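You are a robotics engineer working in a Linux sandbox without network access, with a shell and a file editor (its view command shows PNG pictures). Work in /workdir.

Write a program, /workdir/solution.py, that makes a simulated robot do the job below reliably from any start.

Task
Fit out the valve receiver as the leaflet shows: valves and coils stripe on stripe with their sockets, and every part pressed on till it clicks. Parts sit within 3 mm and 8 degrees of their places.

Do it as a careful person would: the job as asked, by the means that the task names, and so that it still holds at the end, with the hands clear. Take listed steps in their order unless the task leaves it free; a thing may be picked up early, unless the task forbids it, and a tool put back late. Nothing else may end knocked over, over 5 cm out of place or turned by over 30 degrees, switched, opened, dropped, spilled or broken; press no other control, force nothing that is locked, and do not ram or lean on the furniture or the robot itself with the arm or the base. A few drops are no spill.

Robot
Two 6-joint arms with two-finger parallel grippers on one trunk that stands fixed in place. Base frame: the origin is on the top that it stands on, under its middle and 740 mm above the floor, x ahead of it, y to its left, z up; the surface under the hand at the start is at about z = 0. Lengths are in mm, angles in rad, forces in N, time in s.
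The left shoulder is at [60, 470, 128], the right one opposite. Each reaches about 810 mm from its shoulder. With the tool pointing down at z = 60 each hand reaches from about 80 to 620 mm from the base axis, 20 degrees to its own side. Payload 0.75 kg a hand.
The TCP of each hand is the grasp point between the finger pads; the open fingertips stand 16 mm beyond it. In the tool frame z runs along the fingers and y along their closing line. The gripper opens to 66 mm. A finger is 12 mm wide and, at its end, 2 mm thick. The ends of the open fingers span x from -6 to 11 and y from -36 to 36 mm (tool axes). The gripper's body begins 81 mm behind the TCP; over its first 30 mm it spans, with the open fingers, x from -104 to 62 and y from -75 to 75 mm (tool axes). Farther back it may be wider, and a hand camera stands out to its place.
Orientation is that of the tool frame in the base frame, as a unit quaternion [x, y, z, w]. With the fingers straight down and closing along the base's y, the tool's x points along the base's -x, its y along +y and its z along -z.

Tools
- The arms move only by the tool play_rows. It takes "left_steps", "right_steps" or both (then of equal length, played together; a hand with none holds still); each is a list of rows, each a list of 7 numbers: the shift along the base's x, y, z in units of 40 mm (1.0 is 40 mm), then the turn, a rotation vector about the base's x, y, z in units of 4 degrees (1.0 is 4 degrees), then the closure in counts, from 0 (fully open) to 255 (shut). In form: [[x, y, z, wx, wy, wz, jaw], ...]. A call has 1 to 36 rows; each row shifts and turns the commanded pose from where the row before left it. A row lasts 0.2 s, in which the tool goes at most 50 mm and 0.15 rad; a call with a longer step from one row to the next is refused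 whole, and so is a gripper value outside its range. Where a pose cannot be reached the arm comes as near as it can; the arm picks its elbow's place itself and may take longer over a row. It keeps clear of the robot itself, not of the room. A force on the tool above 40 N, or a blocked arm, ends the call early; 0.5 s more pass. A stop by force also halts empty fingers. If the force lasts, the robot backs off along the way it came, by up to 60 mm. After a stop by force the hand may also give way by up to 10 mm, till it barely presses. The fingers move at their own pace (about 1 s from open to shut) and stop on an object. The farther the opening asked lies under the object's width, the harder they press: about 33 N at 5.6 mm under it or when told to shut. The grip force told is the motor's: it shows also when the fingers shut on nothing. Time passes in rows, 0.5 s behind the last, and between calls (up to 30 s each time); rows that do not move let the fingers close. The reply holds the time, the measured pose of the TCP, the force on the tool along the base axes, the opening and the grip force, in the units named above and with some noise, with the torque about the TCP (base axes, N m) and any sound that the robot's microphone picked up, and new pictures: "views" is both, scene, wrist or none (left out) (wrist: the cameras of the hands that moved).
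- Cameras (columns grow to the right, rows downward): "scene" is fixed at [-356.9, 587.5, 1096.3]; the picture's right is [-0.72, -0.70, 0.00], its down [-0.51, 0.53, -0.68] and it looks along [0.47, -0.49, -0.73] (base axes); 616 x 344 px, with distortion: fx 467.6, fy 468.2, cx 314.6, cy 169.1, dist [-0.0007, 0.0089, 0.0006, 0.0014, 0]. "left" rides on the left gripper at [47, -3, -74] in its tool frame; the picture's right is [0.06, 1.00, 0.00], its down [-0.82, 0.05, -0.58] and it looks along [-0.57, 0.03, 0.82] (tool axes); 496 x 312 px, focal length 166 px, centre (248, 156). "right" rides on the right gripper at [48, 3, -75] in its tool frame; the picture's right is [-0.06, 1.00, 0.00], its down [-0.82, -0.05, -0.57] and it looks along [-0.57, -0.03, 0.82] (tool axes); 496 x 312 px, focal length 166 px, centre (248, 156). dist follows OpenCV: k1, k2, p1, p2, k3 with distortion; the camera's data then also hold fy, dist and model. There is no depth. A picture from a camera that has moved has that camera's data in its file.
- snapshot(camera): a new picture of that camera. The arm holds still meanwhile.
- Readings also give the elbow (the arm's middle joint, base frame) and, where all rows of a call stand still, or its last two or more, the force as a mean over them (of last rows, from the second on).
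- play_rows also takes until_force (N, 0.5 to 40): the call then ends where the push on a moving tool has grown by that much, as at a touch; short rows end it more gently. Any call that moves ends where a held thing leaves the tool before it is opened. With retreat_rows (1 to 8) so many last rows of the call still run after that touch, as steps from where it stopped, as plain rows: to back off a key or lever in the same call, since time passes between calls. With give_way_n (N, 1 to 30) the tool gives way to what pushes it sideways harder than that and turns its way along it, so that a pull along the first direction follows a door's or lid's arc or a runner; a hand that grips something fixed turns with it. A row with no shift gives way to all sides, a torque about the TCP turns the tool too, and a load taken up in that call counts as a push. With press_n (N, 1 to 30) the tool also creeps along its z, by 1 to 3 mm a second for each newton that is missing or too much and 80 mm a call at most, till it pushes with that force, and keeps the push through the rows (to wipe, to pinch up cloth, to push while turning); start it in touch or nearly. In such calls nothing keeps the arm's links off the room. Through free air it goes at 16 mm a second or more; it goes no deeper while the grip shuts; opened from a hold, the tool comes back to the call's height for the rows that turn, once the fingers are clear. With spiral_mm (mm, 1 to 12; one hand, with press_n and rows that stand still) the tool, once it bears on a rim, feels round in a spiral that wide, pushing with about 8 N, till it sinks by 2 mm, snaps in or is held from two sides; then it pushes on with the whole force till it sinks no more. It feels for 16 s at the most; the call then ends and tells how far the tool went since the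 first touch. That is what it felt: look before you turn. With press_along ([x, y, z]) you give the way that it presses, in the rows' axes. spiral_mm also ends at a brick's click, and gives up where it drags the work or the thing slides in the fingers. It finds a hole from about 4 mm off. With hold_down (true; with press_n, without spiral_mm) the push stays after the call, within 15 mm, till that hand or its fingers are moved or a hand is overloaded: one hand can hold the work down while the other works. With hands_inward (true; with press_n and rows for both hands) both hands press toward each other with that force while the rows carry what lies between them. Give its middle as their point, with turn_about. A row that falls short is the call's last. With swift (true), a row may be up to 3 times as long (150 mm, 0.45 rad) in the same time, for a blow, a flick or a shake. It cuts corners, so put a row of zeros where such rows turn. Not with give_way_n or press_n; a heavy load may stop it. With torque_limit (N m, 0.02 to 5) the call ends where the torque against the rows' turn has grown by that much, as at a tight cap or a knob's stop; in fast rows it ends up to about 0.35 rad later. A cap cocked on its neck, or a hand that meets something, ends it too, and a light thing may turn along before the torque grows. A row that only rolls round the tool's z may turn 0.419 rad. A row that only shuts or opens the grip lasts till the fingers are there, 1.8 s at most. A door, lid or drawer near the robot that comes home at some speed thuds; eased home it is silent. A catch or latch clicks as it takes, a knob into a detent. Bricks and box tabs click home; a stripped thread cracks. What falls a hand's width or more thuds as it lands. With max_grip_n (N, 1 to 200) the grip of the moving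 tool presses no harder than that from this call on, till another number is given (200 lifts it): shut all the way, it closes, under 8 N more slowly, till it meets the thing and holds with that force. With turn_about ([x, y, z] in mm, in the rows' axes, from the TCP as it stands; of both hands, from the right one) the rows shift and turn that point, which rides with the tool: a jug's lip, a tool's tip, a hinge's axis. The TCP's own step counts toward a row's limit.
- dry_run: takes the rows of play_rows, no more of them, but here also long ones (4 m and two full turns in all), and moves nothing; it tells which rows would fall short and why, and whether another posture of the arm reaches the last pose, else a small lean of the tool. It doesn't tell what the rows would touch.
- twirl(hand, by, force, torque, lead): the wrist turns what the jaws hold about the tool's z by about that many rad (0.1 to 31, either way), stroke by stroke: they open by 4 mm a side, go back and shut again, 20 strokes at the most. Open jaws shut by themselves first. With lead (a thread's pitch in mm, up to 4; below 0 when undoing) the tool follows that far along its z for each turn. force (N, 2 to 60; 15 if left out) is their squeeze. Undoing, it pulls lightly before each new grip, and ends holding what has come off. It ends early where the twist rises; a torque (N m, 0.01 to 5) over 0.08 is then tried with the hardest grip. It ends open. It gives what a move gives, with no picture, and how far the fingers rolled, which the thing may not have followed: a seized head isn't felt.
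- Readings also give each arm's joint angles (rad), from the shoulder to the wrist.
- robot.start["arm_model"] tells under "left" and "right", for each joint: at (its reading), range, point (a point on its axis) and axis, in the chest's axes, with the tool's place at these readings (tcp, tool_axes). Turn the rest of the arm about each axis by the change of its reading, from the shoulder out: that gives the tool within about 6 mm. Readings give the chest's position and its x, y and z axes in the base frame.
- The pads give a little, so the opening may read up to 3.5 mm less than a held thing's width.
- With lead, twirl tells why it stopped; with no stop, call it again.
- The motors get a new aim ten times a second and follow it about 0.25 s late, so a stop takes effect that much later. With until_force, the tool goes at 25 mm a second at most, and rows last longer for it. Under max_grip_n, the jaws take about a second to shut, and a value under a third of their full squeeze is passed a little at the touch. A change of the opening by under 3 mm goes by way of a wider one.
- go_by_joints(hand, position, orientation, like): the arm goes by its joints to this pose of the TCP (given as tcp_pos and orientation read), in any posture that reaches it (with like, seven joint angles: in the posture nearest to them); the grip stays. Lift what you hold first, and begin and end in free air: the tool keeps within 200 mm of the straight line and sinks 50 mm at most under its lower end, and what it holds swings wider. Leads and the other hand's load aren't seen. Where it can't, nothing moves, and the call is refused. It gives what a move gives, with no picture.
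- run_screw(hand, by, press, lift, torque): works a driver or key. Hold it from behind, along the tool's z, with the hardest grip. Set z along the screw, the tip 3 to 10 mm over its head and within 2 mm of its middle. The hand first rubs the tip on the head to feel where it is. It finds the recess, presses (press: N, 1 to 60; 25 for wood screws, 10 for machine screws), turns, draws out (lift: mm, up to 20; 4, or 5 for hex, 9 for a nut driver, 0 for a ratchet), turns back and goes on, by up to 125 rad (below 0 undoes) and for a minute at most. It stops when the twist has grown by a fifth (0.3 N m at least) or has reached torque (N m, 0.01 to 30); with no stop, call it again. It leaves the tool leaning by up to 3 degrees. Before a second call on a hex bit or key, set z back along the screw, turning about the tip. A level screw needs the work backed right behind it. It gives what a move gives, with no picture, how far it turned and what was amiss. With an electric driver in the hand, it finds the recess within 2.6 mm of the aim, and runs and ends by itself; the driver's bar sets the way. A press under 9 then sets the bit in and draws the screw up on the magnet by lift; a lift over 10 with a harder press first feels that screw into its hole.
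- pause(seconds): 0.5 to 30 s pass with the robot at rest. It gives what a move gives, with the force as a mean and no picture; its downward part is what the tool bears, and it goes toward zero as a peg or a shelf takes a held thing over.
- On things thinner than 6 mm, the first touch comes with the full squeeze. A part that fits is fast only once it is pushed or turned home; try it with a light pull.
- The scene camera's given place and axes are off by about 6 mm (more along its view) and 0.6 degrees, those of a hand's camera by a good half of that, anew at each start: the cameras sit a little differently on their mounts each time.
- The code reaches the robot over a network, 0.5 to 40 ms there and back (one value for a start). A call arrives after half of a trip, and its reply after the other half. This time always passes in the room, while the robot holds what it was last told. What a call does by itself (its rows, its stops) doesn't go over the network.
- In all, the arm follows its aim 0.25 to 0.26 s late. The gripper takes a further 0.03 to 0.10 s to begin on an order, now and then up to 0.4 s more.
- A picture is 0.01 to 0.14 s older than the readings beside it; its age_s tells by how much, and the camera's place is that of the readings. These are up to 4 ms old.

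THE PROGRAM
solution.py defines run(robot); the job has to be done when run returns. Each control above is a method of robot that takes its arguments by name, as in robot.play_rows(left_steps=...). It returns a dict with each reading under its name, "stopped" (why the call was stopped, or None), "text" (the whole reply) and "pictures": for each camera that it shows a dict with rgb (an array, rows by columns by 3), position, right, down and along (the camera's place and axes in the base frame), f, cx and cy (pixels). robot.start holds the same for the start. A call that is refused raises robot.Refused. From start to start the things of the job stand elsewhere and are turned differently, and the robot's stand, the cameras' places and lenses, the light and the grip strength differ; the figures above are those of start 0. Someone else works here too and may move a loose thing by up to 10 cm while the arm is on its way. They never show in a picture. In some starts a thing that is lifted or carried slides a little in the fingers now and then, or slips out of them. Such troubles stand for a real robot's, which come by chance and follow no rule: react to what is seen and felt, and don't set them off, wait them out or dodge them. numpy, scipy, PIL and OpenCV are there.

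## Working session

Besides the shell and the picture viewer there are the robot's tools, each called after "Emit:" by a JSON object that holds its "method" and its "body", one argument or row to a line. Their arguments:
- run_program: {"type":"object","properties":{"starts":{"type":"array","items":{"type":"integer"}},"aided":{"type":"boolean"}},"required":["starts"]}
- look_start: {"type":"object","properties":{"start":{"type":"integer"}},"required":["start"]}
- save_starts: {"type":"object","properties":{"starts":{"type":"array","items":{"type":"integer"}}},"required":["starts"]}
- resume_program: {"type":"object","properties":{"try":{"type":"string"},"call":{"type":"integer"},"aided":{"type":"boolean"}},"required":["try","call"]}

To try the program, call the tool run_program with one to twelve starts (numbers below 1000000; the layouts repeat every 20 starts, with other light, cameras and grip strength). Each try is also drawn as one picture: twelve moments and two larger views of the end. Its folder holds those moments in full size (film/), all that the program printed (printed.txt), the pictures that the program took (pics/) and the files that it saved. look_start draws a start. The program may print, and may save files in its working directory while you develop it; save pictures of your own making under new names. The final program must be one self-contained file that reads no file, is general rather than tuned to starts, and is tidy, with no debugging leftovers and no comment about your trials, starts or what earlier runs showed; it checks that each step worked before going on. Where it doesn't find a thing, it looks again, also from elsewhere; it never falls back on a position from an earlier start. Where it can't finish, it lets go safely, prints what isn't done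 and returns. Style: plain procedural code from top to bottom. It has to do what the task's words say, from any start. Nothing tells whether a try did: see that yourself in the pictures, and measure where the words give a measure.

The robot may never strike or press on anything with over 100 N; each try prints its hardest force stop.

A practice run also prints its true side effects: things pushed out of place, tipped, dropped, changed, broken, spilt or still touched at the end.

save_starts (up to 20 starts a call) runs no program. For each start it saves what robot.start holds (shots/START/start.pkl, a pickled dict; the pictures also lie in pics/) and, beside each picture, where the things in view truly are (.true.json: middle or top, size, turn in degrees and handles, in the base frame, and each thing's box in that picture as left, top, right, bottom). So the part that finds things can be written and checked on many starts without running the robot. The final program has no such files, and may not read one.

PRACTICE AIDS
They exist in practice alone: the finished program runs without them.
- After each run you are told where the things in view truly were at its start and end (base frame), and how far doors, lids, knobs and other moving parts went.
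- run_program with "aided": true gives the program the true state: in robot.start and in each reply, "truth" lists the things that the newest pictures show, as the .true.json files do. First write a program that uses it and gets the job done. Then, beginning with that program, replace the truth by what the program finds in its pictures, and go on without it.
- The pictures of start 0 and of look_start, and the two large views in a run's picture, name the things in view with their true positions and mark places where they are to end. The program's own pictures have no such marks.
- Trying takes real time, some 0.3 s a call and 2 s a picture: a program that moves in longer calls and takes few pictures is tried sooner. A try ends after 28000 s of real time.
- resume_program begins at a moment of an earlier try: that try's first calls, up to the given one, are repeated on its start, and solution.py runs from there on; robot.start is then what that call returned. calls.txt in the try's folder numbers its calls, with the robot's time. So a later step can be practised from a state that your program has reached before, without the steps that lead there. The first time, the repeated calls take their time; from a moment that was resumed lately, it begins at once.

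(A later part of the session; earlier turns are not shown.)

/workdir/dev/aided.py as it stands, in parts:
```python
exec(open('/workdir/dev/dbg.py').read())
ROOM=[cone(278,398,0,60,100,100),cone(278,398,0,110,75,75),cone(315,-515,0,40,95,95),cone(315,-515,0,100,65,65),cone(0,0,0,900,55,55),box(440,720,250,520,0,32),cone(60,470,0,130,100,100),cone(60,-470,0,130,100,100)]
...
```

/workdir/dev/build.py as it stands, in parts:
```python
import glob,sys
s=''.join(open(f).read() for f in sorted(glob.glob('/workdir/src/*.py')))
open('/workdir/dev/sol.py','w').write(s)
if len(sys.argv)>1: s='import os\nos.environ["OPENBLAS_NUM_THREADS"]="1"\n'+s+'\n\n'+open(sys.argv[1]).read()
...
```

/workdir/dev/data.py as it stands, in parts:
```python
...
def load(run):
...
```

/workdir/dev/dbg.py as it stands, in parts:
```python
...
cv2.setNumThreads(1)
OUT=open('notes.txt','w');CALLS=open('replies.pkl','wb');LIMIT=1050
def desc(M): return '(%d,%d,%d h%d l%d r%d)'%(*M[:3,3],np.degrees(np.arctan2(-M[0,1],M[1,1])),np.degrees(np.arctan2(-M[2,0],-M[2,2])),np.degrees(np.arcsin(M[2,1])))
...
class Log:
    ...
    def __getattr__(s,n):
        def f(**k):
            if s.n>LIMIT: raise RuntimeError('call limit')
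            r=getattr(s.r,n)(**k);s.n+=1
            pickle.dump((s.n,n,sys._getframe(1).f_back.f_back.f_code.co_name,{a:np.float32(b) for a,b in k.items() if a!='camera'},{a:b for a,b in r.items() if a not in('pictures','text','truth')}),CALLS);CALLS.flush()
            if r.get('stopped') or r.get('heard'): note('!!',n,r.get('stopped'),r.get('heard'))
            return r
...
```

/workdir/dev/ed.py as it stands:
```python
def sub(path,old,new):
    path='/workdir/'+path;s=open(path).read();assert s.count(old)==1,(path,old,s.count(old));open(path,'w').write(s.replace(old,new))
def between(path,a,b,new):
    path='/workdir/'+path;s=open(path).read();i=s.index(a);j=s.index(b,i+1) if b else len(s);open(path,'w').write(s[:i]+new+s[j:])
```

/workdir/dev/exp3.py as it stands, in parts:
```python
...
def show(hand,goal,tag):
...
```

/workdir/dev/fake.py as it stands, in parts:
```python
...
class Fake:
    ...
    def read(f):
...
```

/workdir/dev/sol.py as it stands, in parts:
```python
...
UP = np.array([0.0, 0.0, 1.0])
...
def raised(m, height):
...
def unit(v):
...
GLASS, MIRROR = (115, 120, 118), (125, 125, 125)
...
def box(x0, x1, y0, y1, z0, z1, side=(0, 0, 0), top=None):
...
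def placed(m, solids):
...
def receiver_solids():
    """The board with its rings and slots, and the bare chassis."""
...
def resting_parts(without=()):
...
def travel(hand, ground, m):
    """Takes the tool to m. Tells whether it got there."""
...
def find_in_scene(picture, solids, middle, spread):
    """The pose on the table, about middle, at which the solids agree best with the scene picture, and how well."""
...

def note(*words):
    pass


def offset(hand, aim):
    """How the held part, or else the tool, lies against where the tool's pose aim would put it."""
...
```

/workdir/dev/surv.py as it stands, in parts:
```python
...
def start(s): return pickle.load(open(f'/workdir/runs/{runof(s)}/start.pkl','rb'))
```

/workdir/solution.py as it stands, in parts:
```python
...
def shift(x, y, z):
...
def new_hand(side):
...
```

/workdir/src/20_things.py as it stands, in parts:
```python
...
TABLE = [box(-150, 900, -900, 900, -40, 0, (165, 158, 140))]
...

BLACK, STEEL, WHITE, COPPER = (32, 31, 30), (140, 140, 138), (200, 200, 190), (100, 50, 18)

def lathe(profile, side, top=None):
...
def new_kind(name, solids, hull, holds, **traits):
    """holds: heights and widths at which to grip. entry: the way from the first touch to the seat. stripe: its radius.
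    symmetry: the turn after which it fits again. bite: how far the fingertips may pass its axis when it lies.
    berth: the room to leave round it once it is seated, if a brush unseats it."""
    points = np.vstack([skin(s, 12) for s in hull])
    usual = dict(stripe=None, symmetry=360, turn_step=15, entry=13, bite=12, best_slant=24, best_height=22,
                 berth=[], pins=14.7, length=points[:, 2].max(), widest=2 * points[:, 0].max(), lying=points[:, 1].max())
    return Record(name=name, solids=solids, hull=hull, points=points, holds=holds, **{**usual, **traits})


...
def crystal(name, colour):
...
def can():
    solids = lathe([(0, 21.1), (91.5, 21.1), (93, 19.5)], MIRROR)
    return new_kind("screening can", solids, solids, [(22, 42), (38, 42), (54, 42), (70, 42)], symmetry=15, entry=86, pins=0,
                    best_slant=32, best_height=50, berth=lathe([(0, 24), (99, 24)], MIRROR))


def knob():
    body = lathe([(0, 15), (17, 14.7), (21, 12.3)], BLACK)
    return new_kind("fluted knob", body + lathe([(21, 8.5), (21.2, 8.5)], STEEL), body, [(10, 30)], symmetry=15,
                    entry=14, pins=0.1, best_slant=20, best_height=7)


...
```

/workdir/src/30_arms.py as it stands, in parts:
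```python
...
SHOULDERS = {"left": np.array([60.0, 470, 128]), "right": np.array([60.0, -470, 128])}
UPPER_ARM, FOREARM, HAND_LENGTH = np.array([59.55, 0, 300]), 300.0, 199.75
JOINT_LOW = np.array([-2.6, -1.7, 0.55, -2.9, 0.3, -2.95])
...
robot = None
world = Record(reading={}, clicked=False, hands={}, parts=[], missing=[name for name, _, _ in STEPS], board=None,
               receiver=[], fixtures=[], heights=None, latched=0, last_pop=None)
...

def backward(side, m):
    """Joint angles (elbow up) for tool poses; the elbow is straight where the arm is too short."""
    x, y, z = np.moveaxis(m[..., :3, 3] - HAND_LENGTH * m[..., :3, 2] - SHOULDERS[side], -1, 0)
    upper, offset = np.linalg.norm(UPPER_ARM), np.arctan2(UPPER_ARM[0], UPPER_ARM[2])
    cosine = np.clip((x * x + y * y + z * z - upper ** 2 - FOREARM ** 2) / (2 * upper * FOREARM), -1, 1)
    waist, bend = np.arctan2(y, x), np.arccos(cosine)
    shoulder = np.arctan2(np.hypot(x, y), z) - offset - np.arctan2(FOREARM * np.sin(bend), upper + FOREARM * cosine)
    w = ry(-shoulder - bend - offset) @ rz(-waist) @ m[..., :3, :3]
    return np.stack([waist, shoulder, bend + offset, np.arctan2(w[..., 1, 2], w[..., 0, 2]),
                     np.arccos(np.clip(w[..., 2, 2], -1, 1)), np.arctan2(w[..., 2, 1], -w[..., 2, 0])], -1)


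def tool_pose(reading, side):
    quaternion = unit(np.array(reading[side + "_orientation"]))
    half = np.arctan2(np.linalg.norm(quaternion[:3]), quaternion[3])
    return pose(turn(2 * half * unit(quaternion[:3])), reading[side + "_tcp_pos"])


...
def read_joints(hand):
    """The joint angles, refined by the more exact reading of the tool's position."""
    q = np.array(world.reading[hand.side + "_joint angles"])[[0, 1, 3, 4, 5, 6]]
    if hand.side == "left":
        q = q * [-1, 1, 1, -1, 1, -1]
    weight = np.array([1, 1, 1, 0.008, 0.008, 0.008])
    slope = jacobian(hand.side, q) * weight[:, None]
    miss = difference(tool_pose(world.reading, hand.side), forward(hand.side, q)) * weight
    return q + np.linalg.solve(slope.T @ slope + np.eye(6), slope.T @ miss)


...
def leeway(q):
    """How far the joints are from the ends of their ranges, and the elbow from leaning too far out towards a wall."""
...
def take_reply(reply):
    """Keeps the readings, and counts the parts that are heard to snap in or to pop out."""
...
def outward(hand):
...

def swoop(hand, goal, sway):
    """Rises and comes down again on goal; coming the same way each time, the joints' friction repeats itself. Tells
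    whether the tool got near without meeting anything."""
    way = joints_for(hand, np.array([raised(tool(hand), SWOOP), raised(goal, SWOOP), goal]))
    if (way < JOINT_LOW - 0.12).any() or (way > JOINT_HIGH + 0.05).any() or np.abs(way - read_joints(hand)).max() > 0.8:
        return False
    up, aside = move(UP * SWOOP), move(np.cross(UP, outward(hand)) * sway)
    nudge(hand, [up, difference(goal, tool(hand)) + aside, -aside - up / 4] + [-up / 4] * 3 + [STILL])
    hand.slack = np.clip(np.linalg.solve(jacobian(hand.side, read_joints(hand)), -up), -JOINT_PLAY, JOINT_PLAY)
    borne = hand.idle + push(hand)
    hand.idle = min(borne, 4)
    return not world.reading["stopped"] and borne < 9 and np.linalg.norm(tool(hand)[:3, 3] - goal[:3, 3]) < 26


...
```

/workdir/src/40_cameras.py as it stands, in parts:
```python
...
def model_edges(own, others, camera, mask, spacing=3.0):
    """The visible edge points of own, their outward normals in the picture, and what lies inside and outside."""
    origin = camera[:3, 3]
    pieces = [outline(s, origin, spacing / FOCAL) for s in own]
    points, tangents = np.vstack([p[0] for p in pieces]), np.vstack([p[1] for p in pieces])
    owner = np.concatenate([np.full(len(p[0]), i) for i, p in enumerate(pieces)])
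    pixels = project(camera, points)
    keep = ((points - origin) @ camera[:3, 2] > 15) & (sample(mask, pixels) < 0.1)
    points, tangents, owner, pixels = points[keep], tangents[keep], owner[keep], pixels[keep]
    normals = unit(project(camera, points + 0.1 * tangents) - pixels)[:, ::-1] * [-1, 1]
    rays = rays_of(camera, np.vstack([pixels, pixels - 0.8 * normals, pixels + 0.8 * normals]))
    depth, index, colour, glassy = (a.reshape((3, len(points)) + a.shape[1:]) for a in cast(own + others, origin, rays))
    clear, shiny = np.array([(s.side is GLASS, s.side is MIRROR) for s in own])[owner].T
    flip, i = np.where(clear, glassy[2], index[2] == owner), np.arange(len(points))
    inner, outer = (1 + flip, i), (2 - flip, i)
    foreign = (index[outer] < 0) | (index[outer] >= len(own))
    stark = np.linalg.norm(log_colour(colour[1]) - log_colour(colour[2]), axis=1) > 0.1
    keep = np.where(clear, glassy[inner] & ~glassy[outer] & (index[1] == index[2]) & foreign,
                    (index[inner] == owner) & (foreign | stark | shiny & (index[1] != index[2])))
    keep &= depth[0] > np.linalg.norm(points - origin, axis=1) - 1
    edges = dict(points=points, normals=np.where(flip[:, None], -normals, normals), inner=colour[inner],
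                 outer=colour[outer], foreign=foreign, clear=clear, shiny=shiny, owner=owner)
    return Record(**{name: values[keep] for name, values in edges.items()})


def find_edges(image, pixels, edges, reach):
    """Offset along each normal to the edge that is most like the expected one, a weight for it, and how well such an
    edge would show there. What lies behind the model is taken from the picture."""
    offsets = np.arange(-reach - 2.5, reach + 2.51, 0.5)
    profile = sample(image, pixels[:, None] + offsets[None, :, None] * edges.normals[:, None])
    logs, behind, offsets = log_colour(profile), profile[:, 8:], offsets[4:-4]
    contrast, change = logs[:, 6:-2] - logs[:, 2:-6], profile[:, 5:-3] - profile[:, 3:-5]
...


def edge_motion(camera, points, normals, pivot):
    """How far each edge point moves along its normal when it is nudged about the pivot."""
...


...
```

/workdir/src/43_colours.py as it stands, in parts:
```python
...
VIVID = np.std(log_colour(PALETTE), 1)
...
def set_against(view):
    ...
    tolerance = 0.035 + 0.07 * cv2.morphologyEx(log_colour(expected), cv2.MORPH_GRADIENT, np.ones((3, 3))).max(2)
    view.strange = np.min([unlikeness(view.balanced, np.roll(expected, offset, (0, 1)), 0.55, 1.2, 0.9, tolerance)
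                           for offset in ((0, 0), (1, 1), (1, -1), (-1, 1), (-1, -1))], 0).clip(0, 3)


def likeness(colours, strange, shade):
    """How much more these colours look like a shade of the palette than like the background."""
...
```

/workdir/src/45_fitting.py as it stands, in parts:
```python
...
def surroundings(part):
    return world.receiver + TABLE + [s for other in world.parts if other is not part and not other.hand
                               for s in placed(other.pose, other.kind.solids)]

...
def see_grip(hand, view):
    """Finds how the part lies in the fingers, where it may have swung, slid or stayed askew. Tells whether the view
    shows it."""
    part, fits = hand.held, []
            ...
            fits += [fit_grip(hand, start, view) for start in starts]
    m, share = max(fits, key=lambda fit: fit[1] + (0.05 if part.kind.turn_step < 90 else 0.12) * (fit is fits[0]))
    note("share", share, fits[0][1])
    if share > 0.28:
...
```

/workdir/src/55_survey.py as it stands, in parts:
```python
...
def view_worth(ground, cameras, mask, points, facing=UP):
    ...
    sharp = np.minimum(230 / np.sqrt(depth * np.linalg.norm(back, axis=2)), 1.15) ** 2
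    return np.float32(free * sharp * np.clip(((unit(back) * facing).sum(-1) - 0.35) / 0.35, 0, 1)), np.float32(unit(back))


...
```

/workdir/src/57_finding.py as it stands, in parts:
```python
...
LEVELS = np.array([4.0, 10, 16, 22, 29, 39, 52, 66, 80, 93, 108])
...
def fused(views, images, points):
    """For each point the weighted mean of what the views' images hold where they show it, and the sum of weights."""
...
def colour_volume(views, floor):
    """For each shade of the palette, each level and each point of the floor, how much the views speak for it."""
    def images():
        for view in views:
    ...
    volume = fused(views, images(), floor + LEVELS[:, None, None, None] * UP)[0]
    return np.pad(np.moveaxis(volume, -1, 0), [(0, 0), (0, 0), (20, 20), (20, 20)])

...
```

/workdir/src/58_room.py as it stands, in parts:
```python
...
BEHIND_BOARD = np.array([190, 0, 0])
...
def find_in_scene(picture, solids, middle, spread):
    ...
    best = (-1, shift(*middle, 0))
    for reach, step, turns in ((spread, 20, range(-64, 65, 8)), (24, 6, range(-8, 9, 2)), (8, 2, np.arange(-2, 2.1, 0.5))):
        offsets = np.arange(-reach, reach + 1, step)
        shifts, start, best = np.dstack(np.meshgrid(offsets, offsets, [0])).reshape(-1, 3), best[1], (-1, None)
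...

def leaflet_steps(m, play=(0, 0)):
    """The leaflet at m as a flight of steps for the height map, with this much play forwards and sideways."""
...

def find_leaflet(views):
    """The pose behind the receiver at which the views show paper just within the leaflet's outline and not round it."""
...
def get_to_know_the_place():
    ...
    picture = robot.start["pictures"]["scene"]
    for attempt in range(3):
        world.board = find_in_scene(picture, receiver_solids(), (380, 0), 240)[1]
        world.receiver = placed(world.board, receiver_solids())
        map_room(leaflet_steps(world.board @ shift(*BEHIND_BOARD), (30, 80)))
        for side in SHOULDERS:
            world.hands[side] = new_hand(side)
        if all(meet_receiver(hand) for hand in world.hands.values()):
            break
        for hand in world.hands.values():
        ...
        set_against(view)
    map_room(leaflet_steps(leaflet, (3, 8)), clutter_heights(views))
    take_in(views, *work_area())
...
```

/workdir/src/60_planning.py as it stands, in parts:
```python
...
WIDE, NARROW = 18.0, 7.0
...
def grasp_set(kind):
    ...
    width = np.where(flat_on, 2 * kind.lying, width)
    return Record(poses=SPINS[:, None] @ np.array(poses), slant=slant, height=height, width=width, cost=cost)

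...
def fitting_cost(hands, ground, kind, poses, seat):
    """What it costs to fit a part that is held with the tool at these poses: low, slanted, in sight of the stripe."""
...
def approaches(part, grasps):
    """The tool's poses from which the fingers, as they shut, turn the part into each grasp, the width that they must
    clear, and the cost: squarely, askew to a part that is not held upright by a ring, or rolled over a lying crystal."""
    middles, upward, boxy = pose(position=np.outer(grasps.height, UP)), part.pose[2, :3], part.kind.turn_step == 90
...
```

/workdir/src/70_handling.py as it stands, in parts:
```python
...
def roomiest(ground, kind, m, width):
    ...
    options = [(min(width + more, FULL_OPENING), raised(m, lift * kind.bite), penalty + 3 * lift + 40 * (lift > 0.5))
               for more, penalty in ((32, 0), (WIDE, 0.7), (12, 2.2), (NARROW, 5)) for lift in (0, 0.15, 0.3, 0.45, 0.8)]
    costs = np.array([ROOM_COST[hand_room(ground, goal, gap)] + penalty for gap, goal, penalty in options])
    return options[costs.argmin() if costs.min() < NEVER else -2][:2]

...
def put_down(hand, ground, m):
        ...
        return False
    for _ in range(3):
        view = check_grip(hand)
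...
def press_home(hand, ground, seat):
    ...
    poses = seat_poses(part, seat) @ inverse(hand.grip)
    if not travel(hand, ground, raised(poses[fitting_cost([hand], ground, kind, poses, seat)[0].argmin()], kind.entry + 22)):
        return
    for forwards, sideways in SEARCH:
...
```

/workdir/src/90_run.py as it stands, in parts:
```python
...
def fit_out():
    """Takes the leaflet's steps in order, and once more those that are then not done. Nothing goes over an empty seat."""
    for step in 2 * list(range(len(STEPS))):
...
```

```bash
cd /workdir; cat > /tmp/e.py <<'E'
import sys;sys.path.insert(0,'/workdir/dev')
from ed import *
sub('src/45_fitting.py','''    m, share = max(fits, key=lambda fit: fit[1] + (0.05 if part.kind.turn_step < 90 else 0.12) * (fit is fits[0]))
''','''    turned = [min(np.linalg.norm(m[:3, 2] - fits[0][0][:3, 2]), 0.5) for m, _ in fits]
    doubts = np.r_[0, 0.45 * np.array(turned[1:]) + (0.05 if part.kind.turn_step < 90 else 0.12)]
    m, share = fits[np.argmax([share for _, share in fits] - doubts)]
''')
sub('src/45_fitting.py','''    """Finds how the part lies in the fingers, where it may have swung, slid or stayed askew. Tells whether the view
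    shows it."""''','''    """Finds how the part lies in the fingers, where it may have swung, slid or stayed askew; the farther it would have
    turned, the clearer that must show. Tells whether the view shows it."""''')
A='src/30_arms.py'
sub(A,'''UPPER_ARM, FOREARM,''','''JOINT_SIGNS = {"left": np.array([-1, 1, 1, -1, 1, -1]), "right": np.ones(6)}
UPPER_ARM, FOREARM,''')
sub(A,'''    q = np.array(world.reading[hand.side + "_joint angles"])[[0, 1, 3, 4, 5, 6]]
    if hand.side == "left":
        q = q * [-1, 1, 1, -1, 1, -1]
''','''    q = np.delete(world.reading[hand.side + "_joint angles"], 2) * JOINT_SIGNS[hand.side]
''')
sub(A,'''def swoop(''','''def draw_in(hand):
    """Bends an arm that stands stretched out, drawing its hand back at the same height."""
    if leeway(read_joints(hand)) < 0:
        m = shift(*-100 * outward(hand)) @ tool_pose(world.reading, hand.side)
        like = np.insert(backward(hand.side, m) * JOINT_SIGNS[hand.side], 2, 0)
        take_reply(robot.go_by_joints(hand=hand.side, position=m[:3, 3].tolist(), like=like.tolist(),
                                      orientation=list(world.reading[hand.side + "_orientation"])))


def swoop(''')
sub('src/58_room.py','''            world.hands[side] = new_hand(side)
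''','''            world.hands[side] = new_hand(side)
            draw_in(world.hands[side])
''')
sub('dev/dbg.py',"if a!='camera'}","if a not in('camera','hand')}")
E
python3 /tmp/e.py; sed 's/LIMIT=1050/LIMIT=22/' dev/dbg.py > /tmp/dbg_short.py; python3 dev/build.py /tmp/dbg_short.py; python3 -c "import ast;ast.parse(open('solution.py').read())"
```

```text
(no output)
```

Emit:
{"method": "run_program", "body": {
  "starts": [100,238],
  "aided": true
}}

```text
start 100: the program ran to its end; ended at 67 s after 23 calls; force stops 0; side effects: none; picture: runs/029_start100/film.png
truly, at the start (base frame, mm): small valve middle [541.0, 170.0, 21.0], turned -74.0 degrees; small valve middle [228.0, -11.0, 24.0], turned -87.0 degrees; tall valve middle [420.0, -369.0, 24.0], turned 71.0 degrees; black metal valve middle [176.0, -260.0, 42.0], turned 109.0 degrees; red coil middle [419.0, -251.0, 25.0], turned -31.0 degrees; green coil middle [514.0, -135.0, 24.0], turned 57.0 degrees; blue crystal middle [250.0, -278.0, 14.0], turned -48.0 degrees; yellow crystal middle [559.0, -398.0, 5.0], turned -17.0 degrees; screening can middle [292.0, 202.0, 56.0], turned 109.0 degrees; fluted knob middle [235.0, 78.0, 20.0], turned 1.0 degrees; screening can middle [162.0, 135.0, 20.0], turned 98.0 degrees; fluted knob middle [504.0, 44.0, 20.0], turned -80.0 degrees; receiver chassis middle [374.0, -64.0, 65.0], turned -90.0 degrees; blue work board middle [374.0, -64.0, 13.0], turned -90.0 degrees; green t-shirt middle [329.0, -518.0, 42.0], its own corners (two of the hem, then the upper outer ends) [[293.0, -397.0, 2.0], [195.0, -551.0, 11.0], [266.0, -576.0, 11.0], [343.0, -464.0, 1.0]], the middle of its top edge [277.0, -623.0, 8.0], 12% lying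 open; receiver leaflet middle [668.0, -28.0, 133.0], turned -90.0 degrees
truly, at the end (base frame, mm): small valve middle [541.0, 170.0, 21.0], turned -74.0 degrees; small valve middle [228.0, -11.0, 24.0], turned -87.0 degrees; tall valve middle [420.0, -369.0, 24.0], turned 71.0 degrees; black metal valve middle [176.0, -260.0, 42.0], turned 109.0 degrees; red coil middle [419.0, -251.0, 25.0], turned -31.0 degrees; green coil middle [514.0, -135.0, 24.0], turned 57.0 degrees; blue crystal middle [250.0, -278.0, 14.0], turned -48.0 degrees; yellow crystal middle [559.0, -398.0, 5.0], turned -17.0 degrees; screening can middle [292.0, 202.0, 56.0], turned 109.0 degrees; screening can middle [162.0, 135.0, 20.0], turned 98.0 degrees; fluted knob middle [504.0, 44.0, 20.0], turned -80.0 degrees; green t-shirt middle [329.0, -518.0, 42.0], its own corners (two of the hem, then the upper outer ends) [[293.0, -397.0, 2.0], [195.0, -551.0, 11.0], [266.0, -576.0, 11.0], [343.0, -464.0, 1.0]], the middle of its top edge [277.0, -623.0, 8.0], 12% lying open; orange t-shirt middle [278.0, 398.0, 51.0], its own corners (two of the hem, then the upper outer ends) [[279.0, 484.0, 1.0], [250.0, 446.0, 2.0], [187.0, 320.0, 1.0], [207.0, 464.0, 1.0]], the middle of its top edge [241.0, 344.0, 77.0], 11% lying open; receiver chassis middle [374.0, -64.0, 65.0], turned -90.0 degrees; blue work board middle [374.0, -64.0, 13.0], turned -90.0 degrees
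rld.reading.get('truth') or [];v.n=robot.n;k=hand.held
  File "solution.py", line 825, in look
    picture = take_reply(robot.snapshot(camera=hand.side))["pictures"][hand.side]
                         ~~~~~~~~~~~~~~^^^^^^^^^^^^^^^^^^
  File "solution.py", line 2438, in f
    if s.n>LIMIT: raise RuntimeError('call limit')
                  ^^^^^^^^^^^^^^^^^^^^^^^^^^^^^^^^
RuntimeError: call limit

real 60 cpu 14 calls 23 views 9 seated 0

start 238: the program ran to its end; ended at 57 s after 23 calls; force stops 0; side effects: none; picture: runs/029_start238/film.png
truly, at the start (base frame, mm): small valve middle [231.0, -46.0, 24.0], turned -132.0 degrees; small valve middle [290.0, 247.0, 41.0], turned -40.0 degrees; tall valve middle [519.0, -258.0, 29.0], turned -150.0 degrees; black metal valve middle [316.0, -291.0, 24.0], turned 83.0 degrees; red coil middle [248.0, 43.0, 25.0], turned -177.0 degrees; green coil middle [517.0, -442.0, 16.0], turned -54.0 degrees; blue crystal middle [515.0, -13.0, 14.0], turned -49.0 degrees; yellow crystal middle [222.0, -292.0, 14.0], turned 35.0 degrees; screening can middle [401.0, 151.0, 56.0], turned 170.0 degrees; fluted knob middle [197.0, 103.0, 11.0], turned -108.0 degrees; screening can middle [500.0, 158.0, 56.0], turned -89.0 degrees; fluted knob middle [216.0, -103.0, 20.0], turned -152.0 degrees; receiver chassis middle [374.0, -64.0, 65.0], turned -90.0 degrees; blue work board middle [374.0, -64.0, 13.0], turned -90.0 degrees; green t-shirt middle [329.0, -518.0, 42.0], its own corners (two of the hem, then the upper outer ends) [[293.0, -397.0, 2.0], [195.0, -551.0, 11.0], [266.0, -576.0, 11.0], [343.0, -464.0, 1.0]], the middle of its top edge [277.0, -623.0, 8.0], 12% lying open; receiver leaflet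 middle [659.0, -64.0, 133.0], turned -90.0 degrees
truly, at the end (base frame, mm): small valve middle [231.0, -46.0, 24.0], turned -132.0 degrees; small valve middle [290.0, 247.0, 41.0], turned -40.0 degrees; tall valve middle [519.0, -258.0, 29.0], turned -150.0 degrees; black metal valve middle [316.0, -291.0, 24.0], turned 83.0 degrees; red coil middle [248.0, 43.0, 25.0], turned -177.0 degrees; green coil middle [517.0, -442.0, 16.0], turned -54.0 degrees; blue crystal middle [515.0, -13.0, 14.0], turned -49.0 degrees; yellow crystal middle [222.0, -292.0, 14.0], turned 35.0 degrees; screening can middle [401.0, 151.0, 56.0], turned 170.0 degrees; fluted knob middle [197.0, 103.0, 11.0], turned -108.0 degrees; screening can middle [500.0, 158.0, 56.0], turned -89.0 degrees; fluted knob middle [216.0, -103.0, 20.0], turned -152.0 degrees; folded blue t-shirt middle [582.0, 387.0, 29.0], turned -89.0 degrees; folded blue t-shirt middle [588.0, 394.0, 10.0], turned -91.0 degrees; green t-shirt middle [329.0, -518.0, 42.0], its own corners (two of the hem, then the upper outer ends) [[293.0, -397.0, 2.0], [195.0, -551.0, 11.0], [266.0, -576.0, 11.0], [343.0, -464.0, 1.0]], the middle of its top edge [277.0, -623.0, 8.0], 12% lying open; orange t-shirt middle [278.0, 398.0, 51.0], its own corners (two of the hem, then the upper outer ends) [[279.0, 484.0, 1.0], [250.0, 446.0, 2.0], [187.0, 320.0, 1.0], [207.0, 464.0, 1.0]], the middle of its top edge [241.0, 344.0, 77.0], 11% lying open
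rld.reading.get('truth') or [];v.n=robot.n;k=hand.held
  File "solution.py", line 825, in look
    picture = take_reply(robot.snapshot(camera=hand.side))["pictures"][hand.side]
                         ~~~~~~~~~~~~~~^^^^^^^^^^^^^^^^^^
  File "solution.py", line 2438, in f
    if s.n>LIMIT: raise RuntimeError('call limit')
                  ^^^^^^^^^^^^^^^^^^^^^^^^^^^^^^^^
RuntimeError: call limit

real 57 cpu 14 calls 23 views 9 seated 0
```

```bash
cd /workdir/dev; for r in 029_start100 029_start238; do cut -c1-140 ../runs/$r/notes.txt | grep -v "^ \|Trace\|Runt" | head -6; python3 - $r <<'E'
import sys,pickle
f=open(f'/workdir/runs/{sys.argv[1]}/replies.pkl','rb');r=pickle.load(f);print(r[1],r[3]['position'],r[4]['left_tcp_pos'],r[4]['left_joint angles'],r[4]['time'],r[4]['stopped'])
E
done; cat > t_scene.py <<'E'
from rep import *
import time
for f in sorted(glob.glob('/workdir/shots/[12]??/start.pkl')):
    s=pickle.load(open(f,'rb'));S.robot=S.Record(start=s)
    sc,m=S.find_in_scene(s['pictures']['scene'],S.receiver_solids(),(380,0),240)
    print(f.split('/')[3],'%.2f'%sc,m[:2,3]-[374,-64],'%.1f'%np.degrees(np.arctan2(m[1,0],m[0,0])),[(S.new_hand(h).errors[15:]).round(0).tolist() for h in S.SHOULDERS])
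E
python3 t_scene.py | head -24
```

```text
4 12 meet left 0.51 (341,54,213 h-101 l2 r0)
6 19 meet left 0.51 (283,-56,218 h-83 l21 r0)
9 27 meet right 0.51 (350,-23,225 h-67 l-22 r0)
11 37 meet right 0.52 (303,-23,226 h10 l7 r0)
23 67 END
go_by_joints [241.6298  119.10733 268.8    ] [242.1, 115.8, 258.3] [1.094, 0.182, 0.0, 1.237, 0.003, 1.778, 1.087] 4.0 None
4 9 meet left 0.41 (388,135,230 h-86 l-14 r0)
6 18 meet left 0.44 (320,1,246 h66 l-23 r0)
9 25 meet right 0.55 (322,-46,220 h-82 l-24 r0)
11 32 meet right 0.50 (437,-49,210 h-76 l-24 r0)
23 57 END
go_by_joints [242.15396 116.87148 263.8    ] [243.1, 116.3, 249.0] [1.094, 0.188, 0.0, 1.258, 0.0, 1.765, 1.093] 4.0 None
100 0.66 [0. 6.] 0.5 [[-1.0, 1.0, 2.0], [-0.0, 2.0, 2.0]]
200 0.61 [0. 6.] 0.0 [[-3.0, 2.0, 0.0], [2.0, -2.0, -5.0]]
210 0.49 [2. 8.] 1.0 [[-2.0, 3.0, 8.0], [-2.0, -1.0, -3.0]]
212 0.55 [ 10. -16.] 0.5 [[5.0, -2.0, -3.0], [1.0, 3.0, -3.0]]
214 0.59 [-2.  4.] 1.0 [[2.0, 2.0, 0.0], [0.0, -2.0, 3.0]]
218 0.58 [18. 24.] 0.0 [[2.0, -0.0, 4.0], [4.0, 1.0, -6.0]]
219 0.63 [ 4. 16.] 0.0 [[-1.0, -1.0, -2.0], [2.0, 3.0, -2.0]]
220 0.62 [0. 4.] 0.5 [[1.0, -0.0, 1.0], [-1.0, -2.0, -1.0]]
230 0.55 [10.  2.] -0.5 [[4.0, -6.0, -7.0], [-0.0, -1.0, -2.0]]
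232 0.56 [ -8. -16.] 0.0 [[-3.0, 2.0, 3.0], [1.0, 2.0, 2.0]]
234 0.61 [-4.  4.] 1.0 [[-1.0, 4.0, 0.0], [1.0, 1.0, 3.0]]
238 0.53 [28. -6.] 0.5 [[-6.0, 2.0, 9.0], [3.0, -6.0, -5.0]]
239 0.81 [8. 2.] -0.5 [[1.0, -3.0, -1.0], [4.0, 1.0, -4.0]]
240 0.63 [14.  6.] -1.0 [[4.0, -4.0, -1.0], [-1.0, 0.0, -5.0]]
250 0.55 [ 6. -8.] -0.5 [[2.0, -1.0, 0.0], [-0.0, -1.0, -3.0]]
252 0.58 [-10.   2.] 0.0 [[3.0, 3.0, -8.0], [-3.0, -1.0, 3.0]]
258 0.55 [-10. -10.] 0.5 [[-2.0, 2.0, -0.0], [2.0, -2.0, -2.0]]
260 0.58 [-4.  4.] -0.5 [[0.0, 3.0, -1.0], [-4.0, -3.0, 1.0]]
270 0.41 [-18. -22.] 0.0 [[4.0, 4.0, -1.0], [-1.0, -1.0, -3.0]]
278 0.52 [ 18. -26.] 0.5 [[5.0, 1.0, -1.0], [-1.0, 0.0, -1.0]]
290 0.62 [  2. -12.] -0.5 [[3.0, 0.0, 3.0], [2.0, 1.0, 3.0]]
```

```bash
cd /workdir; cat > dev/final.py <<'E'
# builds the tidy solution (no logging) into the given path and reports style problems
import glob,re,ast,sys,builtins,collections
s=''.join(open(f).read() for f in sorted(glob.glob('/workdir/src/*.py')))
s=s.replace('def note(*words):\n    pass\n\n\n','')
s=re.sub(r'^ +note\(.*\)\n','',s,flags=re.M)
s=re.sub(r'\n{4,}','\n\n\n',s).rstrip()+'\n'
assert 'note(' not in s
open(sys.argv[1],'w').write(s);tree=ast.parse(s)
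for i,l in enumerate(s.split('\n'),1):
    if len(l)>120 or l!=l.rstrip(): print('long',i,len(l),l.strip()[:60])
loads=collections.Counter(n.id for n in ast.walk(tree) if isinstance(n,ast.Name) and isinstance(n.ctx,ast.Load))
top=set()
for n in tree.body:
    names=[n.name] if isinstance(n,ast.FunctionDef) else [x.id for t in n.targets for x in ast.walk(t) if isinstance(x,ast.Name)] if isinstance(n,ast.Assign) else []
    top|=set(names)
    for k in names:
        if not loads[k] and k!='run': print('unused',k)
for n in tree.body:
    if isinstance(n,ast.FunctionDef):
        L={x.id for x in ast.walk(n) if isinstance(x,ast.Name) and isinstance(x.ctx,ast.Load)}
        St={x.id for x in ast.walk(n) if isinstance(x,ast.Name) and isinstance(x.ctx,ast.Store)}|{a.arg for x in ast.walk(n) if isinstance(x,ast.arguments) for a in x.args+[y for y in(x.vararg,x.kwarg) if y]}|{x.name for x in ast.walk(n) if isinstance(x,(ast.FunctionDef,ast.ExceptHandler)) and x is not n and x.name}
        for k in St-L-{'_','robot'}: print('unused local',n.name,k)
        for k in L-St-top-set(dir(builtins))-{'np','cv2','Record'}: print('undefined',n.name,k)
        for k in (St&top)-{'robot'}: print('shadows',n.name,k)
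attrs=collections.Counter(n.attr for n in ast.walk(tree) if isinstance(n,ast.Attribute) and isinstance(n.ctx,ast.Load))
for n in ast.walk(tree):
    if isinstance(n,ast.Call) and getattr(n.func,'id','')in('Record','dict'):
        for k in n.keywords:
            if k.arg and not attrs[k.arg]: print('unused field',k.arg)
print(s.count('\n'),'lines')
E
python3 dev/final.py /tmp/final.py | head -70
```

```text
long 293 121 berth=[], pins=14.7, length=points[:, 2].max(), widest=2 * p
long 335 125 return new_kind("screening can", solids, solids, [(22, 42), 
long 1313 122 return np.float32(free * sharp * np.clip(((unit(back) * faci
long 1407 124 yield np.dstack([cv2.dilate(likeness(view.balanced, view.str
long 1605 123 for reach, step, turns in ((spread, 20, range(-64, 65, 8)), 
long 1827 121 clear, and the cost: squarely, askew to a part that is not h
long 2000 121 for more, penalty in ((32, 0), (WIDE, 0.7), (12, 2.2), (NARR
long 2149 125 if not travel(hand, ground, raised(poses[fitting_cost([hand]
long 2360 122 """Takes the leaflet's steps in order, and once more those t
unused WHITE
shadows backward offset
shadows find_edges likeness
shadows set_against offset
shadows leaflet_steps play
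unused local get_to_know_the_place attempt
unused local access_cost cost
unused field owner
unused field slant
2383 lines
```

```bash
cd /workdir; cat > /tmp/e.py <<'E'
import sys;sys.path.insert(0,'/workdir/dev')
from ed import *
T='src/20_things.py'
between(T,'    usual = dict(','    return Record(name=name','''    usual = dict(stripe=None, symmetry=360, turn_step=15, entry=13, bite=12, best_slant=24, best_height=22, berth=[],
                 pins=14.7, length=points[:, 2].max(), widest=2 * points[:, 0].max(), lying=points[:, 1].max())
''')
between(T,'    return new_kind("screening can"','def knob(','''    return new_kind("screening can", solids, solids, [(22, 42), (38, 42), (54, 42), (70, 42)], symmetry=15, entry=86,
                    pins=0, best_slant=32, best_height=50, berth=lathe([(0, 24), (99, 24)], MIRROR))


''')
sub(T,'BLACK, STEEL, WHITE, COPPER = (32, 31, 30), (140, 140, 138), (200, 200, 190), (100, 50, 18)','BLACK, STEEL, COPPER = (32, 31, 30), (140, 140, 138), (100, 50, 18)')
sub('dev/fake.py','S.WHITE','(200,200,190)')
sub('src/55_survey.py','''    return np.float32(free * sharp * np.clip(((unit(back) * facing).sum(-1) - 0.35) / 0.35, 0, 1)), np.float32(unit(back))
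''','''    square = np.clip(((unit(back) * facing).sum(-1) - 0.35) / 0.35, 0, 1)
    return np.float32(free * sharp * square), np.float32(unit(back))
''')
between('src/57_finding.py','    def images():','    return np.pad(','''    kernels = [np.ones((3, 3) if vivid > 0.2 else (1, 1)) for vivid in VIVID]
    images = (np.dstack([cv2.dilate(likeness(view.balanced, view.strange, shade), kernel)
                         for shade, kernel in enumerate(kernels)]) for view in views)
    volume = fused(views, images, floor + LEVELS[:, None, None, None] * UP)[0]
''')
R='src/58_room.py'
sub(R,'''    for reach, step, turns in ((spread, 20, range(-64, 65, 8)), (24, 6, range(-8, 9, 2)), (8, 2, np.arange(-2, 2.1, 0.5))):
''','''    for reach, step, turns in ((spread, 20, np.arange(-64, 65, 8)), (24, 6, np.arange(-8, 9, 2)),
                               (8, 2, np.arange(-2, 2.1, 0.5))):
''')
between(R,'def leaflet_steps(','def find_leaflet(','''def leaflet_steps(m, forwards, sideways):
    """The leaflet at m as a flight of steps for the height map, with this much to spare forwards and sideways."""
    return placed(m, [box(-forwards, 193, -210 - sideways, 210 + sideways, 0, 4)] + [
        box(8 + 0.51 * z - forwards, 193, -210 - sideways, 210 + sideways, 0, z + 8) for z in range(0, 262, 8)])


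''')
sub(R,'shift(*BEHIND_BOARD), (30, 80))','shift(*BEHIND_BOARD), 30, 80)')
sub(R,'leaflet_steps(leaflet, (3, 8))','leaflet_steps(leaflet, 3, 8)')
sub(R,'for attempt in range(3):','for _ in range(3):')
P='src/60_planning.py'
sub(P,'''    """The tool's poses from which the fingers, as they shut, turn the part into each grasp, the width that they must
    clear, and the cost: squarely, askew to a part that is not held upright by a ring, or rolled over a lying crystal."""''','''    """The tool's poses from which the fingers, as they shut, turn the part into each grasp, the width that they must
    clear, and the cost: squarely, askew to a crystal or a lying part, or rolled over a lying crystal."""''')
sub(P,'np.array(poses), slant=slant, height','np.array(poses), height')
H='src/70_handling.py'
sub(H,'''               for more, penalty in ((32, 0), (WIDE, 0.7), (12, 2.2), (NARROW, 5)) for lift in (0, 0.15, 0.3, 0.45, 0.8)]
''','''               for more, penalty in ((32, 0), (WIDE, 0.7), (12, 2.2), (NARROW, 5))
               for lift in (0, 0.15, 0.3, 0.45, 0.8)]
''')
sub(H,'''    if not travel(hand, ground, raised(poses[fitting_cost([hand], ground, kind, poses, seat)[0].argmin()], kind.entry + 22)):
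''','''    easiest = poses[fitting_cost([hand], ground, kind, poses, seat)[0].argmin()]
    if not travel(hand, ground, raised(easiest, kind.entry + 22)):
''')
sub('src/90_run.py','''    """Takes the leaflet's steps in order, and once more those that are then not done. Nothing goes over an empty seat."""''','''    """Takes the leaflet's steps in order, and again those that are then not done. No can goes over an empty socket."""''')
sub('src/40_cameras.py','clear=clear, shiny=shiny, owner=owner)','clear=clear, shiny=shiny)')
s=open('/workdir/src/40_cameras.py').read();i=s.index('def find_edges(');j=s.index('def edge_motion(')
open('/workdir/src/40_cameras.py','w').write(s[:i]+s[i:j].replace('likeness','match')+s[j:])
s=open('/workdir/src/30_arms.py').read();i=s.index('def backward(');j=s.index('def tool_pose(')
open('/workdir/src/30_arms.py','w').write(s[:i]+s[i:j].replace('offset','crank')+s[j:])
sub('src/43_colours.py','''np.roll(expected, offset, (0, 1))''','''np.roll(expected, by, (0, 1))''')
sub('src/43_colours.py','''for offset in ((0, 0), (1, 1)''','''for by in ((0, 0), (1, 1)''')
sub('src/45_fitting.py','''    return world.receiver + TABLE + [s for other in world.parts if other is not part and not other.hand
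                               for s in placed(other.pose, other.kind.solids)]''','''    return world.receiver + TABLE + [s for other in resting_parts([part])
                                     for s in placed(other.pose, other.kind.solids)]''')
E
python3 /tmp/e.py; python3 dev/final.py /tmp/final.py; python3 dev/build.py dev/dbg.py; cd dev; time python3 fake.py 1 2>&1 | tail -5
```

```text
unused local access_cost cost
2385 lines
Every part is pressed home.
real 119 cpu 142 calls 498 views 112 seated 12
real	1m59.594s
user	2m21.468s
sys	0m0.755s
```

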